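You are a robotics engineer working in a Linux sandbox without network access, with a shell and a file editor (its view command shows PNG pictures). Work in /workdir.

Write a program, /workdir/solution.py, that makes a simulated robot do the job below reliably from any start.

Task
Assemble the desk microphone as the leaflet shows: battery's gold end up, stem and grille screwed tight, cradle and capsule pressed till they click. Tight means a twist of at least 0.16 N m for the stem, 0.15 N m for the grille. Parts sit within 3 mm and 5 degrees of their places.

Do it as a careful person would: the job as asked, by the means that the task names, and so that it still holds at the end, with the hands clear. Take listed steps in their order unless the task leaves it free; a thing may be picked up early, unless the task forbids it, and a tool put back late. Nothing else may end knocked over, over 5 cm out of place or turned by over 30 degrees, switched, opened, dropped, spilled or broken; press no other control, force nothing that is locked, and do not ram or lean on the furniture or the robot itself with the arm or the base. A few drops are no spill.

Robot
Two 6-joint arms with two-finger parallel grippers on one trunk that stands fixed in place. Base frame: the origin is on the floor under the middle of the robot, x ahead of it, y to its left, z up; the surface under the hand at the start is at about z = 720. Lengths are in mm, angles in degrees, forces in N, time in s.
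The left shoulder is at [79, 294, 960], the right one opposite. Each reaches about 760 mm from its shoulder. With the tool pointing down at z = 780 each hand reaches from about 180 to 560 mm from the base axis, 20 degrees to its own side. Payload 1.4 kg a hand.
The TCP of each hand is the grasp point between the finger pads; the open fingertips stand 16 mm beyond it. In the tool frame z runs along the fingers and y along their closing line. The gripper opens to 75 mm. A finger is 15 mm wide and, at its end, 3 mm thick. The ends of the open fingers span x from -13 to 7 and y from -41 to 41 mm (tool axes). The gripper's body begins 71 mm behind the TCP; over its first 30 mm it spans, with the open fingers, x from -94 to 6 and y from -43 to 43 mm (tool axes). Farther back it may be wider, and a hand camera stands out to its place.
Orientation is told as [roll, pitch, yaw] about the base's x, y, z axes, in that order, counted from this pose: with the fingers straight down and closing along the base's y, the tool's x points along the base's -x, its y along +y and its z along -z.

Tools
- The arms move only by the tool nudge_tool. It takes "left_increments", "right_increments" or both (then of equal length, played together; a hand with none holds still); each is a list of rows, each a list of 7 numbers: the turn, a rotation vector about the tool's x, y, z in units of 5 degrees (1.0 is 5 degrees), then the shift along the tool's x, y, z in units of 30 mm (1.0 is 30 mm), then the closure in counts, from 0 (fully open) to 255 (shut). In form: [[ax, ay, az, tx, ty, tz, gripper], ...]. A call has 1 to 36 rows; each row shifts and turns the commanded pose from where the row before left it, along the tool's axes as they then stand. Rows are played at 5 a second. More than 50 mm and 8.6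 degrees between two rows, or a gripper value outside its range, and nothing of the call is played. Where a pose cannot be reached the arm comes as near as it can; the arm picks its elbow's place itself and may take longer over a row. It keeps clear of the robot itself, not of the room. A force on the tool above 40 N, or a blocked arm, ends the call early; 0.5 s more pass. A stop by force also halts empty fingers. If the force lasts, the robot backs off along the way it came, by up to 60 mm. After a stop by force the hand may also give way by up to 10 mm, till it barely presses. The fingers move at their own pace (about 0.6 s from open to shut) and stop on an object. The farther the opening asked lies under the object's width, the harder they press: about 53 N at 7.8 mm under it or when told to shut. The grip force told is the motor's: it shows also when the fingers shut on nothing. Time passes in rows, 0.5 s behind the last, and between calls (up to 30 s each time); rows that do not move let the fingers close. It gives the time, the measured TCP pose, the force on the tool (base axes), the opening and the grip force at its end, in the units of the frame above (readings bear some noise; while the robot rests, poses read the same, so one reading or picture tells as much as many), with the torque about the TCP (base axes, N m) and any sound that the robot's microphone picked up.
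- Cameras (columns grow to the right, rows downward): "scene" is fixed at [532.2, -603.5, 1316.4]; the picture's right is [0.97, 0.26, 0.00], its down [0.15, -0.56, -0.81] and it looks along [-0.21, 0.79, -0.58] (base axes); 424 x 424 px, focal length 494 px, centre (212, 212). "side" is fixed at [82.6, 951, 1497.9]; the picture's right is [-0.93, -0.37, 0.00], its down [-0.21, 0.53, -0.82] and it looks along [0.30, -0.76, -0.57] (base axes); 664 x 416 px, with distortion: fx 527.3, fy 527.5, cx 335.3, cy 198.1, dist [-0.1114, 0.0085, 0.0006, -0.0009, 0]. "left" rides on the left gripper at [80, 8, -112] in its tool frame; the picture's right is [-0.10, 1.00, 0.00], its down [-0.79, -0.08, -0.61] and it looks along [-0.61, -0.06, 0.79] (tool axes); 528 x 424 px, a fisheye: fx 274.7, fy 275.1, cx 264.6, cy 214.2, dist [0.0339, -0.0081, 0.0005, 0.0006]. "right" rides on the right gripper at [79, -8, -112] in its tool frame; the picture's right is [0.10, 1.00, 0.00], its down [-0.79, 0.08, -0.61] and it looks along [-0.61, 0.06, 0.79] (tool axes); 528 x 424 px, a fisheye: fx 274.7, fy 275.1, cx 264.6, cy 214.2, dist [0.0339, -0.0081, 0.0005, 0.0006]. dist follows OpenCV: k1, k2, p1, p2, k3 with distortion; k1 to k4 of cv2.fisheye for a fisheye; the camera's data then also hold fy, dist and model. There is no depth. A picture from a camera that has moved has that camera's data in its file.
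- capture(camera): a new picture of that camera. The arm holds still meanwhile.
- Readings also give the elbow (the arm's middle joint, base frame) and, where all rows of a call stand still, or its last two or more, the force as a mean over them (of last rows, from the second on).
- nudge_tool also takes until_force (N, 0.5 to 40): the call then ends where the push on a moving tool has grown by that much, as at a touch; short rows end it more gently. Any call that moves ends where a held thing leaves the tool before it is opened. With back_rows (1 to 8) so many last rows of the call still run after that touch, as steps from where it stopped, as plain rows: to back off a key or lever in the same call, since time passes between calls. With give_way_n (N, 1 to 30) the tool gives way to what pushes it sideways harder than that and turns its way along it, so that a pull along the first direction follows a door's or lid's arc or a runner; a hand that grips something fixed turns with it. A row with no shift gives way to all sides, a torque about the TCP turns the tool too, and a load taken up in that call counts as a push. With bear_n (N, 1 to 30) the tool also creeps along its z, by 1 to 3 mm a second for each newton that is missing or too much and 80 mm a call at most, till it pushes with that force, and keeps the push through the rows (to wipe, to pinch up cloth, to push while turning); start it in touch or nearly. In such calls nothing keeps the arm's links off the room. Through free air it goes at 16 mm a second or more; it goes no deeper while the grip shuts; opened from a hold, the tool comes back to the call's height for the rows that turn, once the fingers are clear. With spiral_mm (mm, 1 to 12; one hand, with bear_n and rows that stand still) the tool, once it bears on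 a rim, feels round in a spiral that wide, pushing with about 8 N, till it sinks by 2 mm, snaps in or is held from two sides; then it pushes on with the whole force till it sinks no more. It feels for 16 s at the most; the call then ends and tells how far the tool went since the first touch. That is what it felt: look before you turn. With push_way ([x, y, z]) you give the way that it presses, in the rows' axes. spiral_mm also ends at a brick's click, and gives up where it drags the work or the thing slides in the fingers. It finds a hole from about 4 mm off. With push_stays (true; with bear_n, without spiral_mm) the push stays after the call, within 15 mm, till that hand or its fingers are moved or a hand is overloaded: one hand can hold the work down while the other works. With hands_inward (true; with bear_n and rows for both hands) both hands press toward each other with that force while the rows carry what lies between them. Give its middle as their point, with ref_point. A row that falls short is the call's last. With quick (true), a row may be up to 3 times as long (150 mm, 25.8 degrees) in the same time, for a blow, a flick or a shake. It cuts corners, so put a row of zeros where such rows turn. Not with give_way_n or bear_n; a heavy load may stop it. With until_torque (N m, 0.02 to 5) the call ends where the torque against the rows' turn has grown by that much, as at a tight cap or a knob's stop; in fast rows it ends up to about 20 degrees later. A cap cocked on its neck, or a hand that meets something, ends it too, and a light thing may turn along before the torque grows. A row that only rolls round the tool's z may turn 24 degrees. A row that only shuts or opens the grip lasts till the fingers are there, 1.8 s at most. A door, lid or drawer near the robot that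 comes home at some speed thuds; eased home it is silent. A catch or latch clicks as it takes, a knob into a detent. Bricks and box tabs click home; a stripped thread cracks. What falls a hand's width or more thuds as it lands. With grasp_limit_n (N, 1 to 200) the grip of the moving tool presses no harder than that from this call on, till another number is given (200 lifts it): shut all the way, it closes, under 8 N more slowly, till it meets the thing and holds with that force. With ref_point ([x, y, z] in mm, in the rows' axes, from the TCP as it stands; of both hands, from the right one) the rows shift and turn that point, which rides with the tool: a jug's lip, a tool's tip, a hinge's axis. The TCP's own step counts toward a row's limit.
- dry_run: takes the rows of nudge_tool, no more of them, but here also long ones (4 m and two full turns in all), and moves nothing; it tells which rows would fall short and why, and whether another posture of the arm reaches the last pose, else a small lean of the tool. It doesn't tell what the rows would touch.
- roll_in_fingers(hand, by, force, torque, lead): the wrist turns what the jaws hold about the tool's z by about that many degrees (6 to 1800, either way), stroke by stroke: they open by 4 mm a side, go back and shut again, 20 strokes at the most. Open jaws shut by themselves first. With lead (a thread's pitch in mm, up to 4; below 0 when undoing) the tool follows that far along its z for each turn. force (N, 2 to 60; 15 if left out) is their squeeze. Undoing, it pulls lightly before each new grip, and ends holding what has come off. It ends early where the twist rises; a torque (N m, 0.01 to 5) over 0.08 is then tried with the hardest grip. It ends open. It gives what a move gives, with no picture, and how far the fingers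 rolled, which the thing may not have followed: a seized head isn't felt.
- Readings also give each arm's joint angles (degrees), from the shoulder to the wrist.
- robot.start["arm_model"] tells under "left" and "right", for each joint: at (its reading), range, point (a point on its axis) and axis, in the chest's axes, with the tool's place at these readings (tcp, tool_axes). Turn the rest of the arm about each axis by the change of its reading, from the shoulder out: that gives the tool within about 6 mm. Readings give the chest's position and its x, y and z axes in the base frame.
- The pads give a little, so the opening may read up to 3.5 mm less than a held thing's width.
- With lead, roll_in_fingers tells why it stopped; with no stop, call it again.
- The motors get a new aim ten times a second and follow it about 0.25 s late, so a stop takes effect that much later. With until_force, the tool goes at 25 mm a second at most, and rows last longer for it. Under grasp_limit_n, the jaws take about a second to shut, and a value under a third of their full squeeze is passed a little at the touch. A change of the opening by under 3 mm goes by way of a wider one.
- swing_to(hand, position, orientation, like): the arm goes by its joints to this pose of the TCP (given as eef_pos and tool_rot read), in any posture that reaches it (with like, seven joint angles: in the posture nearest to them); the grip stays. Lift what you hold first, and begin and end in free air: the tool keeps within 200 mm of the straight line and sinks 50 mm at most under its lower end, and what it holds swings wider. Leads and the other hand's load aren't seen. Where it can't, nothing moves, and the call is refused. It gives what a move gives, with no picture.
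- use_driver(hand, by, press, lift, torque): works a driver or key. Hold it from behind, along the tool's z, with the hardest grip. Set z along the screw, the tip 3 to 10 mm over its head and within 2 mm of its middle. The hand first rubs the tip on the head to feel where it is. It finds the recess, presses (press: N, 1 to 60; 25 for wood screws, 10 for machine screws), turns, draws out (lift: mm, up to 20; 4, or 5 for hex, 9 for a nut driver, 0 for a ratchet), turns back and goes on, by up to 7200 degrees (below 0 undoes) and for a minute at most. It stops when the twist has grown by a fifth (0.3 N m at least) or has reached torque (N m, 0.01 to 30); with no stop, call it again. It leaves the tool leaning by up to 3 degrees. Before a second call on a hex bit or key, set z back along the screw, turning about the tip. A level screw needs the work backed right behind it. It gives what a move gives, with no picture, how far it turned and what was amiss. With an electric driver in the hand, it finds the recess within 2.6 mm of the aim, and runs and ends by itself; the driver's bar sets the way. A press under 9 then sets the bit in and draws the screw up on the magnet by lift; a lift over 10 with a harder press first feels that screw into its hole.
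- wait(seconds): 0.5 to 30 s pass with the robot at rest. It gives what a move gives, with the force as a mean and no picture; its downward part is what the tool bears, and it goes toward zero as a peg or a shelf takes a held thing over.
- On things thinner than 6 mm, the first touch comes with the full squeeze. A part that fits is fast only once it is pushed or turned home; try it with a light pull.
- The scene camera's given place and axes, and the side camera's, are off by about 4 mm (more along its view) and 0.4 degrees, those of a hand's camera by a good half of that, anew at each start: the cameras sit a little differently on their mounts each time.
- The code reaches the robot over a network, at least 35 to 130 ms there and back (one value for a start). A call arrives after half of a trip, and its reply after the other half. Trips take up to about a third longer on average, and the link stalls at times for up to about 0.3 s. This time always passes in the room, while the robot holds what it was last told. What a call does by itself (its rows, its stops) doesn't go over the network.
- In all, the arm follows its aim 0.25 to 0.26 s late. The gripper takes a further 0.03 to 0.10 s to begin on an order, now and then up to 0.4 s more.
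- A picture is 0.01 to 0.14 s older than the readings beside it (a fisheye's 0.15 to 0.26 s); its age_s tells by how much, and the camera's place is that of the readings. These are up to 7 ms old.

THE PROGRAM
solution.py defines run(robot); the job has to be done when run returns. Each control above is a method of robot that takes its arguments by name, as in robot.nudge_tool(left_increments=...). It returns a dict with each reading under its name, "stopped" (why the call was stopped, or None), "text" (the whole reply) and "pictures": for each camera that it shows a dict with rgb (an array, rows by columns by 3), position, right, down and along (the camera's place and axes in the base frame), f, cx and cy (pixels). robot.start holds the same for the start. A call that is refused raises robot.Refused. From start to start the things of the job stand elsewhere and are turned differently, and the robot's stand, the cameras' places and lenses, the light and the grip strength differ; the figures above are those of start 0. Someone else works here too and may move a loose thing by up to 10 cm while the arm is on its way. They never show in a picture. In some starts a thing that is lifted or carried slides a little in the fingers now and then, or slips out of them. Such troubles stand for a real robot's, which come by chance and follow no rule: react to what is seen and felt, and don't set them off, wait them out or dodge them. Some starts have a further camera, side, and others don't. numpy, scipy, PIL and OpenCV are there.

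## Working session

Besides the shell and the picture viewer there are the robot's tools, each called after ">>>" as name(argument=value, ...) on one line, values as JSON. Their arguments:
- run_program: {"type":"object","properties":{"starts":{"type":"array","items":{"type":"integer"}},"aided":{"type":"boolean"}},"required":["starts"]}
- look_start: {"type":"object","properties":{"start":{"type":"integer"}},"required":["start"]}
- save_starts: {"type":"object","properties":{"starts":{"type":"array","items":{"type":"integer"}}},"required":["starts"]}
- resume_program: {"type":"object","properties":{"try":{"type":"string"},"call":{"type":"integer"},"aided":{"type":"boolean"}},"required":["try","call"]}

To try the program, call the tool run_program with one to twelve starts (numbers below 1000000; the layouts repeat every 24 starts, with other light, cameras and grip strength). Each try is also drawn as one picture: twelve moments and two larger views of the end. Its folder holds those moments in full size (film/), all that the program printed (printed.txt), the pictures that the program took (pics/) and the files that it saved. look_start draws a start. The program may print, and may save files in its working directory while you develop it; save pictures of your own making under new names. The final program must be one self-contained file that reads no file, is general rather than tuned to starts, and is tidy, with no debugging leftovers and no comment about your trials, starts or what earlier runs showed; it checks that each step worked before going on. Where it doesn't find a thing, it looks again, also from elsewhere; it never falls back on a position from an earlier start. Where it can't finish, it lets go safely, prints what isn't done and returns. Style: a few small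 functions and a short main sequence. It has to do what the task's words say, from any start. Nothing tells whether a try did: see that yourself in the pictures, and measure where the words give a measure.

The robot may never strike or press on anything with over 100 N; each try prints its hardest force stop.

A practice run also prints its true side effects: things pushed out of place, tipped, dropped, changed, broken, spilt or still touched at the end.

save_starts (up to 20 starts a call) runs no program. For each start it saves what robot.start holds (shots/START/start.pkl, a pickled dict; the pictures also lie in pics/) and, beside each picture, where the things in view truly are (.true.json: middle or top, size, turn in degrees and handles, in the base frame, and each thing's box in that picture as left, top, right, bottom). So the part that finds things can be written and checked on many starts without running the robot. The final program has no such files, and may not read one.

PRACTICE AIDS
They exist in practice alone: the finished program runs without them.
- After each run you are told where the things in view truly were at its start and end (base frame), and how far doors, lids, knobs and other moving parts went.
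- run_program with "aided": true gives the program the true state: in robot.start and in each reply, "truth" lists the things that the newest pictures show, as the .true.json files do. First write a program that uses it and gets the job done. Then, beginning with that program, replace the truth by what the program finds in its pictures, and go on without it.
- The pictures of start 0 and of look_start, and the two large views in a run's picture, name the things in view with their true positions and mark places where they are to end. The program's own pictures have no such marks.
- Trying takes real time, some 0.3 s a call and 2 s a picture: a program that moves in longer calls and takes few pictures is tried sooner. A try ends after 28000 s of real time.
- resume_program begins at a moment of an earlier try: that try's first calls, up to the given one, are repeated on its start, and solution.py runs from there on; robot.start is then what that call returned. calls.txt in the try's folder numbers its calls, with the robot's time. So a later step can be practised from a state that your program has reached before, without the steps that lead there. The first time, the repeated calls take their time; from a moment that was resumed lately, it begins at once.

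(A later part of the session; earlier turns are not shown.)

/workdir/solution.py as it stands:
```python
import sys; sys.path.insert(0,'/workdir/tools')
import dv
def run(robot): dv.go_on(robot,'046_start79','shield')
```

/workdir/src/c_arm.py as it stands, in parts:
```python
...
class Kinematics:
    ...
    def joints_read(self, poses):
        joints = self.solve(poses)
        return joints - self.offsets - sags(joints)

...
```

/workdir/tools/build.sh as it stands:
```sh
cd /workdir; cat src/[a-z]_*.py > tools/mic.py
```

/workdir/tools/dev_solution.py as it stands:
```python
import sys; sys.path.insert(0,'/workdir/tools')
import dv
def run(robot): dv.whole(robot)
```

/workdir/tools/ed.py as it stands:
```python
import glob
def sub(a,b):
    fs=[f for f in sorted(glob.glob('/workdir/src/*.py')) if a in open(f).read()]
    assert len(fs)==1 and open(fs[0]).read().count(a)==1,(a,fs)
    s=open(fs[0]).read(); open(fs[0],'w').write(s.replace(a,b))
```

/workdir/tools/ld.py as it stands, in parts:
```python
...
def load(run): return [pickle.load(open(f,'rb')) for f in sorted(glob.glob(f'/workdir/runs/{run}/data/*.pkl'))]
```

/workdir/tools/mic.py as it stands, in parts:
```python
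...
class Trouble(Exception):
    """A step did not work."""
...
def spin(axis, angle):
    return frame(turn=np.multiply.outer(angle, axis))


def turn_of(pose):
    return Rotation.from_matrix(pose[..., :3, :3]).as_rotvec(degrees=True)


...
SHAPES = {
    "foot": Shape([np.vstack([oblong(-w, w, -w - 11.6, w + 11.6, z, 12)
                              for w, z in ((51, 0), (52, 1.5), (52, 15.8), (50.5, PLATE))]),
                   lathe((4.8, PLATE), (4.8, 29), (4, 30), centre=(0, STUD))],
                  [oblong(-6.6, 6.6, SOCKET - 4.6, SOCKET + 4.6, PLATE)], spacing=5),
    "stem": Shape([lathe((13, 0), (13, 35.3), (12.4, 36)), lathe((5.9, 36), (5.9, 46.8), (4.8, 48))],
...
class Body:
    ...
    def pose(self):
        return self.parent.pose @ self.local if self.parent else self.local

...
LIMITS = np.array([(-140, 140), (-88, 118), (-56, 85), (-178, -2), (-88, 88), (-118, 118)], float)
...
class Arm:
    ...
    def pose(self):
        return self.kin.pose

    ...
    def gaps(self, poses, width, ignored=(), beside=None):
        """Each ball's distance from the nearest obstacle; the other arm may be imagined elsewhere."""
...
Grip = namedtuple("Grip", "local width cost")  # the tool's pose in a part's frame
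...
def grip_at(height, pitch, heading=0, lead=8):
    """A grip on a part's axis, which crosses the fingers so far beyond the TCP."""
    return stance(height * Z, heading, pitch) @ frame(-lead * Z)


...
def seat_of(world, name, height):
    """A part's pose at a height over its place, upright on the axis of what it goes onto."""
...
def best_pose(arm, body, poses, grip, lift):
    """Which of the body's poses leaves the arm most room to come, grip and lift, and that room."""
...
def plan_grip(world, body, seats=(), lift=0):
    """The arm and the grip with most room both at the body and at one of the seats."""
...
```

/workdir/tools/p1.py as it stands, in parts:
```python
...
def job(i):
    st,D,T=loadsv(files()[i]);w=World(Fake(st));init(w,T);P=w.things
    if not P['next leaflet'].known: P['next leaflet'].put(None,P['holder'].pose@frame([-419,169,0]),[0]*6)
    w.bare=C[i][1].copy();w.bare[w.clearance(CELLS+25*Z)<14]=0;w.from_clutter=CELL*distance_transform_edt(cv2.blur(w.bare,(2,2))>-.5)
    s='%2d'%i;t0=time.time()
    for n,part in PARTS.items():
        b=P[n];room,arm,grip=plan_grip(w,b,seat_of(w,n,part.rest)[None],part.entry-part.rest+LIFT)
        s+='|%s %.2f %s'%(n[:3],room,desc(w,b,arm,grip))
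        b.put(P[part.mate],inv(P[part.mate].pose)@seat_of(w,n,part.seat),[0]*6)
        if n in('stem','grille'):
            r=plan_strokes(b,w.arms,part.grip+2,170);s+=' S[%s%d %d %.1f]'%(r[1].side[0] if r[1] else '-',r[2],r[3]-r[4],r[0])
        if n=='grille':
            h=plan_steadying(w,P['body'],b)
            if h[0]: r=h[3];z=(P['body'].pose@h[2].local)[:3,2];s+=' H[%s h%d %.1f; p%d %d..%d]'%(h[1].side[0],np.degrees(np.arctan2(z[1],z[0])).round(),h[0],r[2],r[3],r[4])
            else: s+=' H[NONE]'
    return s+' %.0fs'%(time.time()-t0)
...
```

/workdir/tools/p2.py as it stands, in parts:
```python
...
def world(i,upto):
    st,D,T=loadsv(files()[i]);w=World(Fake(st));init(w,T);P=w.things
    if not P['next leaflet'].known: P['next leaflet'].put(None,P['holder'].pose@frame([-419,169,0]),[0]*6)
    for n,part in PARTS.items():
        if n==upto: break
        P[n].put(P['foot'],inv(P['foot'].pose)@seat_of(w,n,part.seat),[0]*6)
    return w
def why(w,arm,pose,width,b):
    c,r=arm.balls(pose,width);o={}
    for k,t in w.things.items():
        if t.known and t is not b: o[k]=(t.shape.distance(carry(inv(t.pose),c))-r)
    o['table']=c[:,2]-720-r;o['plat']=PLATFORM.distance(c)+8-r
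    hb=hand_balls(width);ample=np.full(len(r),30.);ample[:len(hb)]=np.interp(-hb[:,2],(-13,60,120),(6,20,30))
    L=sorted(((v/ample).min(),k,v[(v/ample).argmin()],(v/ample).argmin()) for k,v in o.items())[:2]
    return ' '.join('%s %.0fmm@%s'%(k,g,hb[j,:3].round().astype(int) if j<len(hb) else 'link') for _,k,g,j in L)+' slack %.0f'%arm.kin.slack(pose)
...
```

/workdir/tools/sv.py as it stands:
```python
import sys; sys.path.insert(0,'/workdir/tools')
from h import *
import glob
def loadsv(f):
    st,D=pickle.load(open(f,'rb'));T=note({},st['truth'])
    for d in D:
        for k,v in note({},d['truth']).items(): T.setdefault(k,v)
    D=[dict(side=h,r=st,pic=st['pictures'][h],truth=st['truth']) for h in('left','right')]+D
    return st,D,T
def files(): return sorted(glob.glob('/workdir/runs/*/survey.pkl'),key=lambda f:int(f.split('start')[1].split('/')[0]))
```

```bash
cd /workdir && tools/py - <<'E'
import json,glob
for s in (1,25,49,73):
    T={}
    for f in glob.glob('/workdir/shots/%d/pics/*.true.json'%s):
        j=json.load(open(f));j=j if isinstance(j,list) else j.get('things',j)
        for t in j: T[t['name']]=[round(x) for x in t['centre'][:3]] if 'centre' in t else t
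    print(s,{k:v for k,v in T.items() if k in('foam sleeve','cast foot','grille','leaflet')})
E
cat tools/p2.py; tools/py tools/p3.py 1:sleeve
```

```text
1 {'cast foot': [543, 82, 735], 'foam sleeve': [730, -31, 736], 'grille': [631, -71, 743], 'leaflet': [254, 621, 867]}
25 {'cast foot': [543, 82, 735], 'foam sleeve': [730, -31, 736], 'grille': [631, -70, 743], 'leaflet': [642, 232, 867]}
49 {'cast foot': [543, 82, 735], 'foam sleeve': [730, -31, 736], 'grille': [631, -70, 743], 'leaflet': [642, 232, 867]}
73 {'cast foot': [543, 82, 735], 'foam sleeve': [730, -31, 736], 'grille': [631, -70, 743], 'leaflet': [642, 232, 867]}
import sys; sys.path.insert(0,'/workdir/tools')
from sv import *
def world(i,upto):
    st,D,T=loadsv(files()[i]);w=World(Fake(st));init(w,T);P=w.things
    if not P['next leaflet'].known: P['next leaflet'].put(None,P['holder'].pose@frame([-419,169,0]),[0]*6)
    for n,part in PARTS.items():
        if n==upto: break
        P[n].put(P['foot'],inv(P['foot'].pose)@seat_of(w,n,part.seat),[0]*6)
    return w
def why(w,arm,pose,width,b):
    c,r=arm.balls(pose,width);o={}
    for k,t in w.things.items():
        if t.known and t is not b: o[k]=(t.shape.distance(carry(inv(t.pose),c))-r)
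    o['table']=c[:,2]-720-r;o['plat']=PLATFORM.distance(c)+8-r
    hb=hand_balls(width);ample=np.full(len(r),30.);ample[:len(hb)]=np.interp(-hb[:,2],(-13,60,120),(6,20,30))
    L=sorted(((v/ample).min(),k,v[(v/ample).argmin()],(v/ample).argmin()) for k,v in o.items())[:2]
    return ' '.join('%s %.0fmm@%s'%(k,g,hb[j,:3].round().astype(int) if j<len(hb) else 'link') for _,k,g,j in L)+' slack %.0f'%arm.kin.slack(pose)
if __name__=='__main__':
  for arg in sys.argv[1:]:
    i,n=arg.split(':');w=world(int(i),n);b=w.things[n];part=PARTS[n];H=inv(w.things['holder'].pose)
    print(arg,'at',b.pose[:2,3],'holder frame',(H@b.pose)[:2,3],'leaflet frame',(inv(w.things['leaflet'].pose)@b.pose)[:2,3],{k:(t.pose-b.pose)[:2,3] for k,t in w.things.items() if t is not b and norm((t.pose-b.pose)[:2,3])<110 and t.parent is None})
    R=[]
    for arm in w.arms:
        for pitch in(-60,-50,-42,-35,-25,-12,0,10,20,30,40,45,50,54,57,61,65):
            for rise in(0,6):
                hs=np.arange(0,360,5.);tool=b.pose@grip_at(part.grip+rise,pitch,hs)
                r=arm.room(np.array([tool,tool@frame(-20*Z)]),part.width+11,[b],(arm.other.rest,75)).min(0)
                r[arm.kin.slack(tool)<0]=-9;k=r.argmax();R.append((r[k],arm,pitch,rise,hs[k],tool[k]))
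    for r,arm,p,rise,h,t in sorted(R,key=lambda x:-x[0])[:4]:
        print('   %.2f %s p%d +%d h%.0f'%(r,arm.side,p,rise,np.degrees(np.arctan2(-t[0,1],t[1,1]))),why(w,arm,t,part.width+11,b),'| hover %.2f lift %.2f'%tuple(arm.room(np.array([t@frame(-45*Z),raised(t,30)]),part.width+11,[b],(arm.other.rest,75))))
1:sleeve at [730. -31.] leaflet frame [ 248.2 -123.7] {'grille': array([-99., -39.])}
   -0.65 right p63 +0 lead8 x0 h21 table -19mm@[  88   -9 -122] grille -6mm@[  35    0 -122] slack 1 | back 0.03 up 0.22
   -0.45 right p63 +6 lead8 x0 h17 table -13mm@[  88   -9 -122] grille -1mm@[  35    0 -122] slack 2 | back 0.23 up 0.21
   -0.31 right p63 +10 lead8 x0 h33 table -9mm@[  88   -9 -122] grille 7mm@[  47    0 -122] slack 0 | back 0.37 up 0.13
   -0.39 right p63 +6 lead12 x0 h9 table -12mm@[  88   -9 -122] grille 9mm@[  35    0 -122] slack 1 | back 0.30 up 0.19
   0.01 right p60 +10 lead12 x0 h21 table 1mm@[  88   -9 -122] grille 5mm@[  47    0 -122] slack 0 | back 0.78 up 0.09
   -0.25 right p60 +6 lead12 x5 h25 table -8mm@[  88   -9 -122] grille 4mm@[  47    0 -122] slack 1 | back 0.50 up 0.16
   -0.24 right p63 +6 lead12 x-5 h13 table -7mm@[  88   -9 -122] grille 5mm@[  47    0 -122] slack 2 | back 0.44 up 0.21
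```

>>> look_start(start=25)

```text
t: 0.0
left_eef_pos: [285.5, 173.3, 991.2]
left_tool_rot: [0.1, 0.0, 0.0]
left_force: [-0.7, 0.1, -0.7]
left_torque: [0.0, -0.01, 0.02]
left_width: 74.9
left_grip_force: 0.1
left_joint angles: [25.3, 5.7, 0.0, 96.1, 78.3, 90.1, 25.3]
left_elbow: [102.0, 279.9, 1223.0]
right_eef_pos: [314.9, -110.6, 958.4]
right_tool_rot: [-0.2, 0.0, 0.2]
right_force: [-0.1, 0.2, 0.4]
right_torque: [-0.04, 0.01, -0.02]
right_width: 74.9
right_grip_force: 0.0
right_joint angles: [32.4, 18.1, 0.0, 88.4, 73.5, 90.1, 32.3]
right_elbow: [145.8, -244.9, 1210.9]
chest position: [-0.1, -0.2, 960.0]
chest axes: [[1.0, 0.0002, 0.0], [-0.0002, 1.0, 0.0], [0.0, 0.0, 1.0]]
pictures: runs/050_start25/pics/000_scene.png, runs/050_start25/pics/000_right.png, runs/050_start25/pics/000_left.png, runs/050_start25/pics/000_side.png
```

View /workdir/runs/050_start25/pics/000_scene.png

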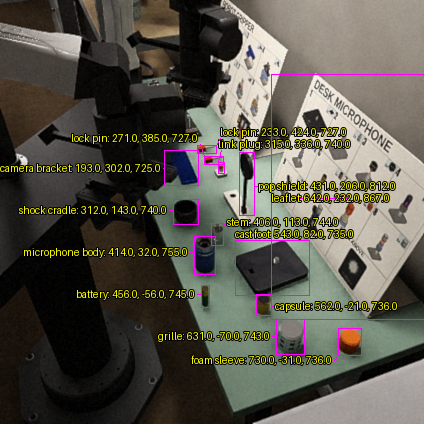

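```bash
cd /workdir && cat > tools/p4.py <<'E'
from p2 import *
LIMITS[2,0]=-76
for arg in sys.argv[1:]:
    i,n=arg.split(':');w=world(int(i),n);b=w.things[n];part=PARTS[n];arm=w.arms[1]
    for z,lead,roll in((23,12,0),(27,12,0),(27,15,0),(27,18,0),(29,15,0),(27,15,15),(27,15,-15),(27,15,30),(27,15,-30)):
      for lim in(-56,-62,-68):
        R=[]
        for pitch in np.arange(50,70,1):
            hs=np.arange(-10,60,2.);tool=b.pose@spin(Z,-turn_of(b.pose)[2])@grip_at(z,pitch,hs,lead)@spin(Z,roll)
            g=arm.gaps(tool,part.width+11,[b]).min(-1);g[arm.kin.joints_read(tool)[:,2]<lim]=-99;k=g.argmax();R.append((g[k],pitch,hs[k],tool[k]))
        g,p,h,t=max(R,key=lambda x:x[0])
        print(z,lead,roll,lim,'gap %.1f p%d h%d'%(g,p,h),why(w,arm,t,part.width+11,b))
E
tools/py tools/p4.py 1:sleeve; grep -h "q \[" runs/04[3-8]*/log.txt | sed 's/.*q \[//; s/\].*F/ F/' | awk '$3<-40' | head -20
```

```text
23 12 0 -56 gap -6.0 p61 h26 table -6mm@[  88   -9 -122] grille 3mm@[  47    0 -122] slack 11
23 12 0 -62 gap -0.4 p59 h24 table -0mm@[  88   -9 -122] grille 4mm@[  47    0 -122] slack 8
23 12 0 -68 gap 2.4 p58 h22 table 2mm@[  88   -9 -122] grille 5mm@[  47    0 -122] slack 6
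27 12 0 -56 gap 0.8 p60 h20 table 1mm@[  88   -9 -122] grille 5mm@[  47    0 -122] slack 10
27 12 0 -62 gap 3.6 p59 h24 table 4mm@[  88   -9 -122] grille 6mm@[  47    0 -122] slack 8
27 12 0 -68 gap 6.4 p58 h26 table 6mm@[  88   -9 -122] grille 7mm@[  58    0 -122] slack 6
27 15 0 -56 gap 5.1 p59 h18 table 5mm@[  88   -9 -122] grille 10mm@[  47    0 -122] slack 10
27 15 0 -62 gap 8.0 p58 h22 table 8mm@[  88   -9 -122] grille 9mm@[  58    0 -122] slack 8
27 15 0 -68 gap 10.8 p57 h16 table 11mm@[  88   -9 -122] grille 11mm@[  58    0 -122] slack 5
27 18 0 -56 gap 9.6 p58 h24 table 10mm@[  88   -9 -122] grille 12mm@[  58    0 -122] slack 10
27 18 0 -62 gap 12.4 p57 h28 table 12mm@[  88   -9 -122] grille 15mm@[  58    0 -122] slack 8
27 18 0 -68 gap 15.3 p56 h16 table 15mm@[  88   -9 -122] grille 16mm@[  58    0 -122] slack 5
29 15 0 -56 gap 7.1 p59 h18 table 7mm@[  88   -9 -122] grille 10mm@[  58    0 -122] slack 10
29 15 0 -62 gap 10.0 p58 h20 table 10mm@[  88   -9 -122] grille 10mm@[  58    0 -122] slack 8
29 15 0 -68 gap 12.8 p57 h28 table 13mm@[  88   -9 -122] grille 13mm@[  58    0 -122] slack 5
27 15 15 -56 gap 5.7 p59 h12 table 6mm@[  88   -9 -122] grille 15mm@[-11 -27 -85] slack 10
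27 15 15 -62 gap 11.4 p57 h18 table 11mm@[  88   -9 -122] grille 15mm@[  58    0 -122] slack 7
27 15 15 -68 gap 11.4 p57 h18 table 11mm@[  88   -9 -122] grille 15mm@[  58    0 -122] slack 7
27 15 -15 -56 gap 5.7 p59 h22 table 6mm@[  88    9 -122] grille 11mm@[  47    0 -122] slack 11
27 15 -15 -62 gap 11.4 p57 h24 table 11mm@[  88    9 -122] grille 14mm@[  58    0 -122] slack 7
27 15 -15 -68 gap 14.2 p56 h26 table 14mm@[  88    9 -122] grille 17mm@[  58    0 -122] slack 4
27 15 30 -56 gap 11.4 p59 h24 table 11mm@[  88   -9 -122] grille 14mm@[  47    0 -122] slack 11
27 15 30 -62 gap 13.1 p57 h22 table 17mm@[  88   -9 -122] grille 14mm@[-11 -27 -85] slack 8
27 15 30 -68 gap 13.2 p56 h22 grille 19mm@[  47    0 -122] table 20mm@[  88   -9 -122] slack 6
27 15 -30 -56 gap 11.4 p59 h18 table 11mm@[  88    9 -122] grille 13mm@[  47    0 -122] slack 10
27 15 -30 -62 gap 13.1 p57 h20 table 17mm@[  88    9 -122] grille 17mm@[  47    0 -122] slack 7
27 15 -30 -68 gap 13.2 p56 h20 grille 18mm@[  47    0 -122] table 20mm@[  88    9 -122] slack 4
```

```bash
cd /workdir && tools/py - <<'E'
import sys; sys.path.insert(0,'/workdir/tools')
from ed import sub
sub('''        """How far the joints are from their limits at these poses."""
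        joints = self.joints_read(poses)
        return np.minimum((joints - LIMITS[:, 0]) / (1, 1, 2, 1, 1, 1), LIMITS[:, 1] - joints).min(-1)''','''        """How far the joints are from their limits at these poses; a stretched elbow counts as near one."""
        joints = self.joints_read(poses)
        stretch = np.interp(joints[..., 2], (-90, -66, -48, 85), (-12, 0, 4, 70))
        return np.minimum(np.minimum(joints - LIMITS[:, 0], LIMITS[:, 1] - joints).min(-1), stretch)''')
sub("(-56, 85)","(-88, 85)")
sub("STRAIGHT = -76.2                              # the elbow's angle near which the readings are far off","STRAIGHT = -76.2                              # the elbow's angle with the arm stretched out")
sub('''    grips = [Grip(grip_at(part.grip + rise, pitch, 0, lead), part.width, abs(pitch - 5) / 150 + rise / 30 + (lead - 8) / 20)
             for pitch in PITCHES for rise, lead in ((0, 8), (6, 8), (0, 12), (6, 12), (10, 12))[:3 + 2 * (pitch > 45)]
             if part.grip + rise <= SHAPES[name].height - 3]
''','''    grips = [Grip(grip_at(part.grip + rise, pitch, 0, lead), part.width, abs(pitch - 5) / 150 + rise / 30 + (lead - 8) / 20)
             for pitch in PITCHES for rise, lead in ((0, 8), (6, 8), (0, 12), (6, 12))[:3 + (pitch > 45)]
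             if part.grip + rise <= SHAPES[name].height - 3]
    top = 48 if name == "stem" else SHAPES[name].height
    grips += [Grip(grip_at(min(top - 5, part.grip + 10), pitch, 0, 13 + part.width / 12), part.width, MAKESHIFT)
              for pitch in (-40, -20, 0, 20, 40, *range(50, 66, 2))]
''')
sub('''    top = 48 if name == "stem" else SHAPES[name].height
    grips += [Grip(grip_at(min(top - 5, part.grip + 10), pitch, 0, 13 + part.width / 12), part.width, MAKESHIFT)
''','''    top = min(SHAPES[name].height - 5, part.grip + 10)
    grips += [Grip(grip_at(top, pitch, 0, 13 + part.width / 12), part.width, MAKESHIFT)
''')
sub('''SPARE = 12 ''','''MAKESHIFT = 0.8                               # the cost of a grip that only serves to fetch a part
SPARE = 12 ''')
sub('''                room = min(room, best_pose(arm, body, (seats[:, None] @ turns).reshape(-1, 4, 4), grip, lift)[1])
''','''                room = min(room, max(best_pose(arm, body, seat @ turns, grip, lift)[1], 0.1))
''')
sub('''            if room > 0 and len(seats):''','''            if room > 0 and seat is not None and grip.cost < MAKESHIFT:''')
sub('''def plan_grip(world, body, seats=(), lift=0):
    """The arm and the grip with most room both at the body and at one of the seats."""''','''def plan_grip(world, body, seat=None, lift=0):
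    """The arm and the grip with most room at the body and, if that can be, at its seat too."""''')
sub("seat_of(world, body.name, part.rest)[None], part.entry","seat_of(world, body.name, part.rest), part.entry")
sub("    if room <= 0 or body.tries > 2:","    if room < 0.1 or grip.cost >= MAKESHIFT or body.tries > 2:")
sub('''        raise Trouble(f"there is no room to take the {body.name} to its place")''','''        raise Trouble("there is no room to take hold of it")''')
E
sh tools/build.sh; sed -i 's/seat_of(w,n,part.rest)\[None\]/seat_of(w,n,part.rest)/; s/(.w. if grip.width==60 else ..)/("w" if grip.width==60 else "")+"M"*(grip.cost>=MAKESHIFT)/' tools/p1.py; tools/py tools/p1.py 1 2 6 8 18 22 9 13| cut -c1-260
```

```text
 1|ste 0.86 L22 S[l30 65 1.4]|cra 0.83 L22|bod 0.82 L32|bat 0.82 L32|cap 0.75 L32|sle 0.03 R58M|gri 0.65 R51 S[l30 90 1.6] H[r h90 0.3; p40 -65..-85]|shi 0.82 L32 4smultiprocessing.pool.RemoteTraceback: 
"""
Traceback (most recent call last):
  File "/workdir/tools/p1.py", line 15, in job
    s+='|%s %.2f %s'%(n[:3],room,desc(w,b,arm,grip))
                                 ~~~~^^^^^^^^^^^^^^
  File "/workdir/tools/p1.py", line 7, in desc
    p=b.pose@grip.local; z=p[:3,2]; return '%s%.0f'%(arm.side[0].upper(),np.degrees(np.arccos(-z[2].clip(-1,1)))*np.sign(-p[2,0]))+("w" if grip.width==60 else "")+"M"*(grip.cost>=MAKESHIFT)
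                                                                                                                                                                   ~~~^^~~~~~~~~~~~~~~~~~~~~~
TypeError: can't multiply sequence by non-int of type 'numpy.bool'
"""

The above exception was the direct cause of the following exception:

Traceback (most recent call last):
  File "/workdir/tools/p1.py", line 25, in <module>
    for r in Pool(2).imap(job,list(map(int,sys.argv[1:])) or range(24)): print(r,flush=True)
             ~~~~~~~~~~~~^^^^^^^^^^^^^^^^^^^^^^^^^^^^^^^^^^^^^^^^^^^^^^
TypeError: can't multiply sequence by non-int of type 'numpy.bool'
```

```bash
cd /workdir && sed -i 's/"M"\*(grip.cost>=MAKESHIFT)/"M"*int(grip.cost>=MAKESHIFT)/' tools/p1.py; tools/py tools/p1.py 2 6 8 18 22 9 13| cut -c1-260; tools/py tools/p2.py 2:stem 6:sleeve 8:capsule 18:stem 22:battery | cut -c1-220
```

```text
 2|ste 0.28 L46 S[r30 120 1.9]|cra 0.82 L32|bod 0.82 R32|bat 0.69 L51|cap 0.79 R32|sle 0.78 R32|gri 0.77 R40 S[l30 80 1.5] H[r h100 0.4; p40 -60..-90]|shi 0.72 L26w 6s
 6|ste 0.91 L0 S[l10 145 2.9]|cra 0.89 L0|bod 0.78 R32|bat 0.80 L32|cap 0.85 L22|sle 0.34 L-35|gri 0.82 L32 S[l20 100 2.1] H[r h100 0.4; p40 -55..-100]|shi 0.66 L35w 6s
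 8|ste 0.91 L0 S[l10 115 2.6]|cra 0.92 L0|bod 0.82 L32|bat 0.87 L22|cap 0.24 L54|sle 0.60 R46|gri 0.72 R46 S[l20 115 2.2] H[r h90 0.4; p40 -70..-100]|shi 0.89 L22 5s
18|ste 0.33 R54 S[r10 170 3.1]|cra 0.89 L0|bod 0.97 R0|bat 0.89 R-12|cap 0.93 R12|sle 0.89 R22|gri 0.89 R22 S[r10 170 3.1] H[r h100 0.4; p40 -55..-100]|shi 0.90 L12 9s
22|ste 0.97 R0 S[r10 170 3.1]|cra 0.97 R0|bod 0.97 R0|bat 0.16 R46|cap 0.91 R0|sle 0.92 R12|gri 0.90 R12 S[r10 170 3.1] H[r h90 0.3; p50 -55..-80]|shi 0.72 R26w 5s
 9|ste 0.82 L32 S[r0 105 2.8]|cra 0.91 R12|bod 0.97 R0|bat 0.42 L-42|cap 0.93 R12|sle 0.92 R12|gri 0.89 R12 S[r10 170 3.1] H[r h100 0.5; p40 -55..-100]|shi 0.77 L40 5s
13|ste 0.91 R0 S[r0 170 3.6]|cra 0.49 L51|bod 0.97 R0|bat 0.74 L40|cap 0.96 R0|sle 0.75 R-12|gri 0.86 R0 S[r0 170 3.6] H[l h0 0.8; p0 20..-20]|shi 0.77 L40 9s
2:stem at [621. 105.] holder frame [36. 71.] leaflet frame [-95. -98.] {'holder': array([-71.,  36.]), 'shield': array([-71.,  36.])}
   0.25 left p45 +0 h-76 shield 8mm@link leaflet 13mm@link slack 4 | hover 0.13 lift 0.24
   0.22 left p50 +0 h-76 shield 10mm@[-33 -27 -85] leaflet 15mm@link slack 8 | hover 0.11 lift 0.23
   0.21 left p50 +6 h-76 shield 10mm@[-33 -27 -85] leaflet 17mm@link slack 8 | hover 0.11 lift 0.23
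   0.18 left p57 +6 h-81 leaflet 5mm@link table 7mm@[  88   -9 -122] slack 6 | hover 0.38 lift 0.35
6:sleeve at [556. 192.] holder frame [-1. 56.] leaflet frame [-138.8 -107.2] {'holder': array([-56.,  -1.]), 'shield': array([-56.,  -1.])}
   0.50 left p-35 +6 h93 holder 10mm@[-69  32 -58] leaflet 13mm@[-55 -32 -58] slack 14 | hover 0.05 lift 0.77
   0.38 left p-25 +0 h108 shield 9mm@[ -2  32 -58] holder 5mm@[-18  26  -6] slack 8 | hover 0.37 lift -0.16
   0.25 left p-35 +0 h88 leaflet 5mm@[-55 -32 -58] holder 8mm@[-69  32 -58] slack 9 | hover -0.03 lift 0.50
   0.24 left p-25 +6 h108 shield 9mm@[ -2  32 -58] leaflet 17mm@link slack 8 | hover 0.17 lift -0.22
8:capsule at [680.  28.] holder frame [301.9  50.2] leaflet frame [ 171.1 -117.4] {'grille': array([-62., -46.]), 'sleeve': array([ -6., -98.])}
   0.29 left p54 +6 h-49 table 13mm@[  88   -9 -122] foot 16mm@[  88   -9 -122] slack 5 | hover 0.93 lift 0.31
   0.24 left p54 +0 h-49 table 7mm@[  88   -9 -122] foot 14mm@[  88   -9 -122] slack 4 | hover 0.93 lift 0.31
   0.23 left p50 +6 h-39 foot 7mm@[  88   -9 -122] cradle 21mm@[  88   -9 -122] slack 4 | hover 0.36 lift 0.25
   0.18 left p50 +0 h-44 foot 8mm@[  88   -9 -122] table 18mm@[  88   -9 -122] slack 3 | hover 0.82 lift 0.19
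18:stem at [413.  81.] holder frame [ 10. -37.] leaflet frame [-121. -206.] {'holder': array([37., 10.]), 'cradle': array([-44.,  72.]), 'battery': array([-40., -33.]), 'shield': array([37., 10.])}
   0.51 left p54 +6 h-25 table 15mm@[  88   -9 -122] cradle 8mm@[ -1  26 -41] slack 33 | hover 1.00 lift 0.68
   0.51 right p54 +6 h-25 table 15mm@[  88   -9 -122] cradle 8mm@[ -1  26 -41] slack 15 | hover 0.82 lift 0.68
   0.45 left p50 +6 h-20 shield 9mm@[-82  28 -58] battery 8mm@[ -1 -26 -41] slack 36 | hover 1.00 lift 0.45
   0.45 right p50 +6 h-20 shield 9mm@[-82  28 -58] battery 8mm@[ -1 -26 -41] slack 19 | hover 1.00 lift 0.45
22:battery at [535. -64.] holder frame [55. 35.] leaflet frame [ -26. -117.] {'foot': array([-77., -76.]), 'holder': array([-35.,  55.]), 'shield': array([-35.,  55.])}
   0.09 right p50 +0 h93 body 2mm@[-11  27 -85] leaflet 3mm@link slack 17 | hover 0.20 lift 0.20
   0.09 right p50 +6 h93 body 2mm@[-11  27 -85] leaflet 5mm@link slack 17 | hover 0.25 lift 0.20
   0.09 right p45 +6 h93 body 4mm@[-11  27 -85] shield 4mm@[-82  22 -58] slack 15 | hover 0.34 lift 0.26
   0.07 right p54 +6 h93 body 2mm@[-11  27 -85] leaflet 3mm@link slack 17 | hover 0.13 lift 0.17
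```

```bash
cd /workdir && cp tools/dev_solution.py solution.py
```

```text
(no output)
```

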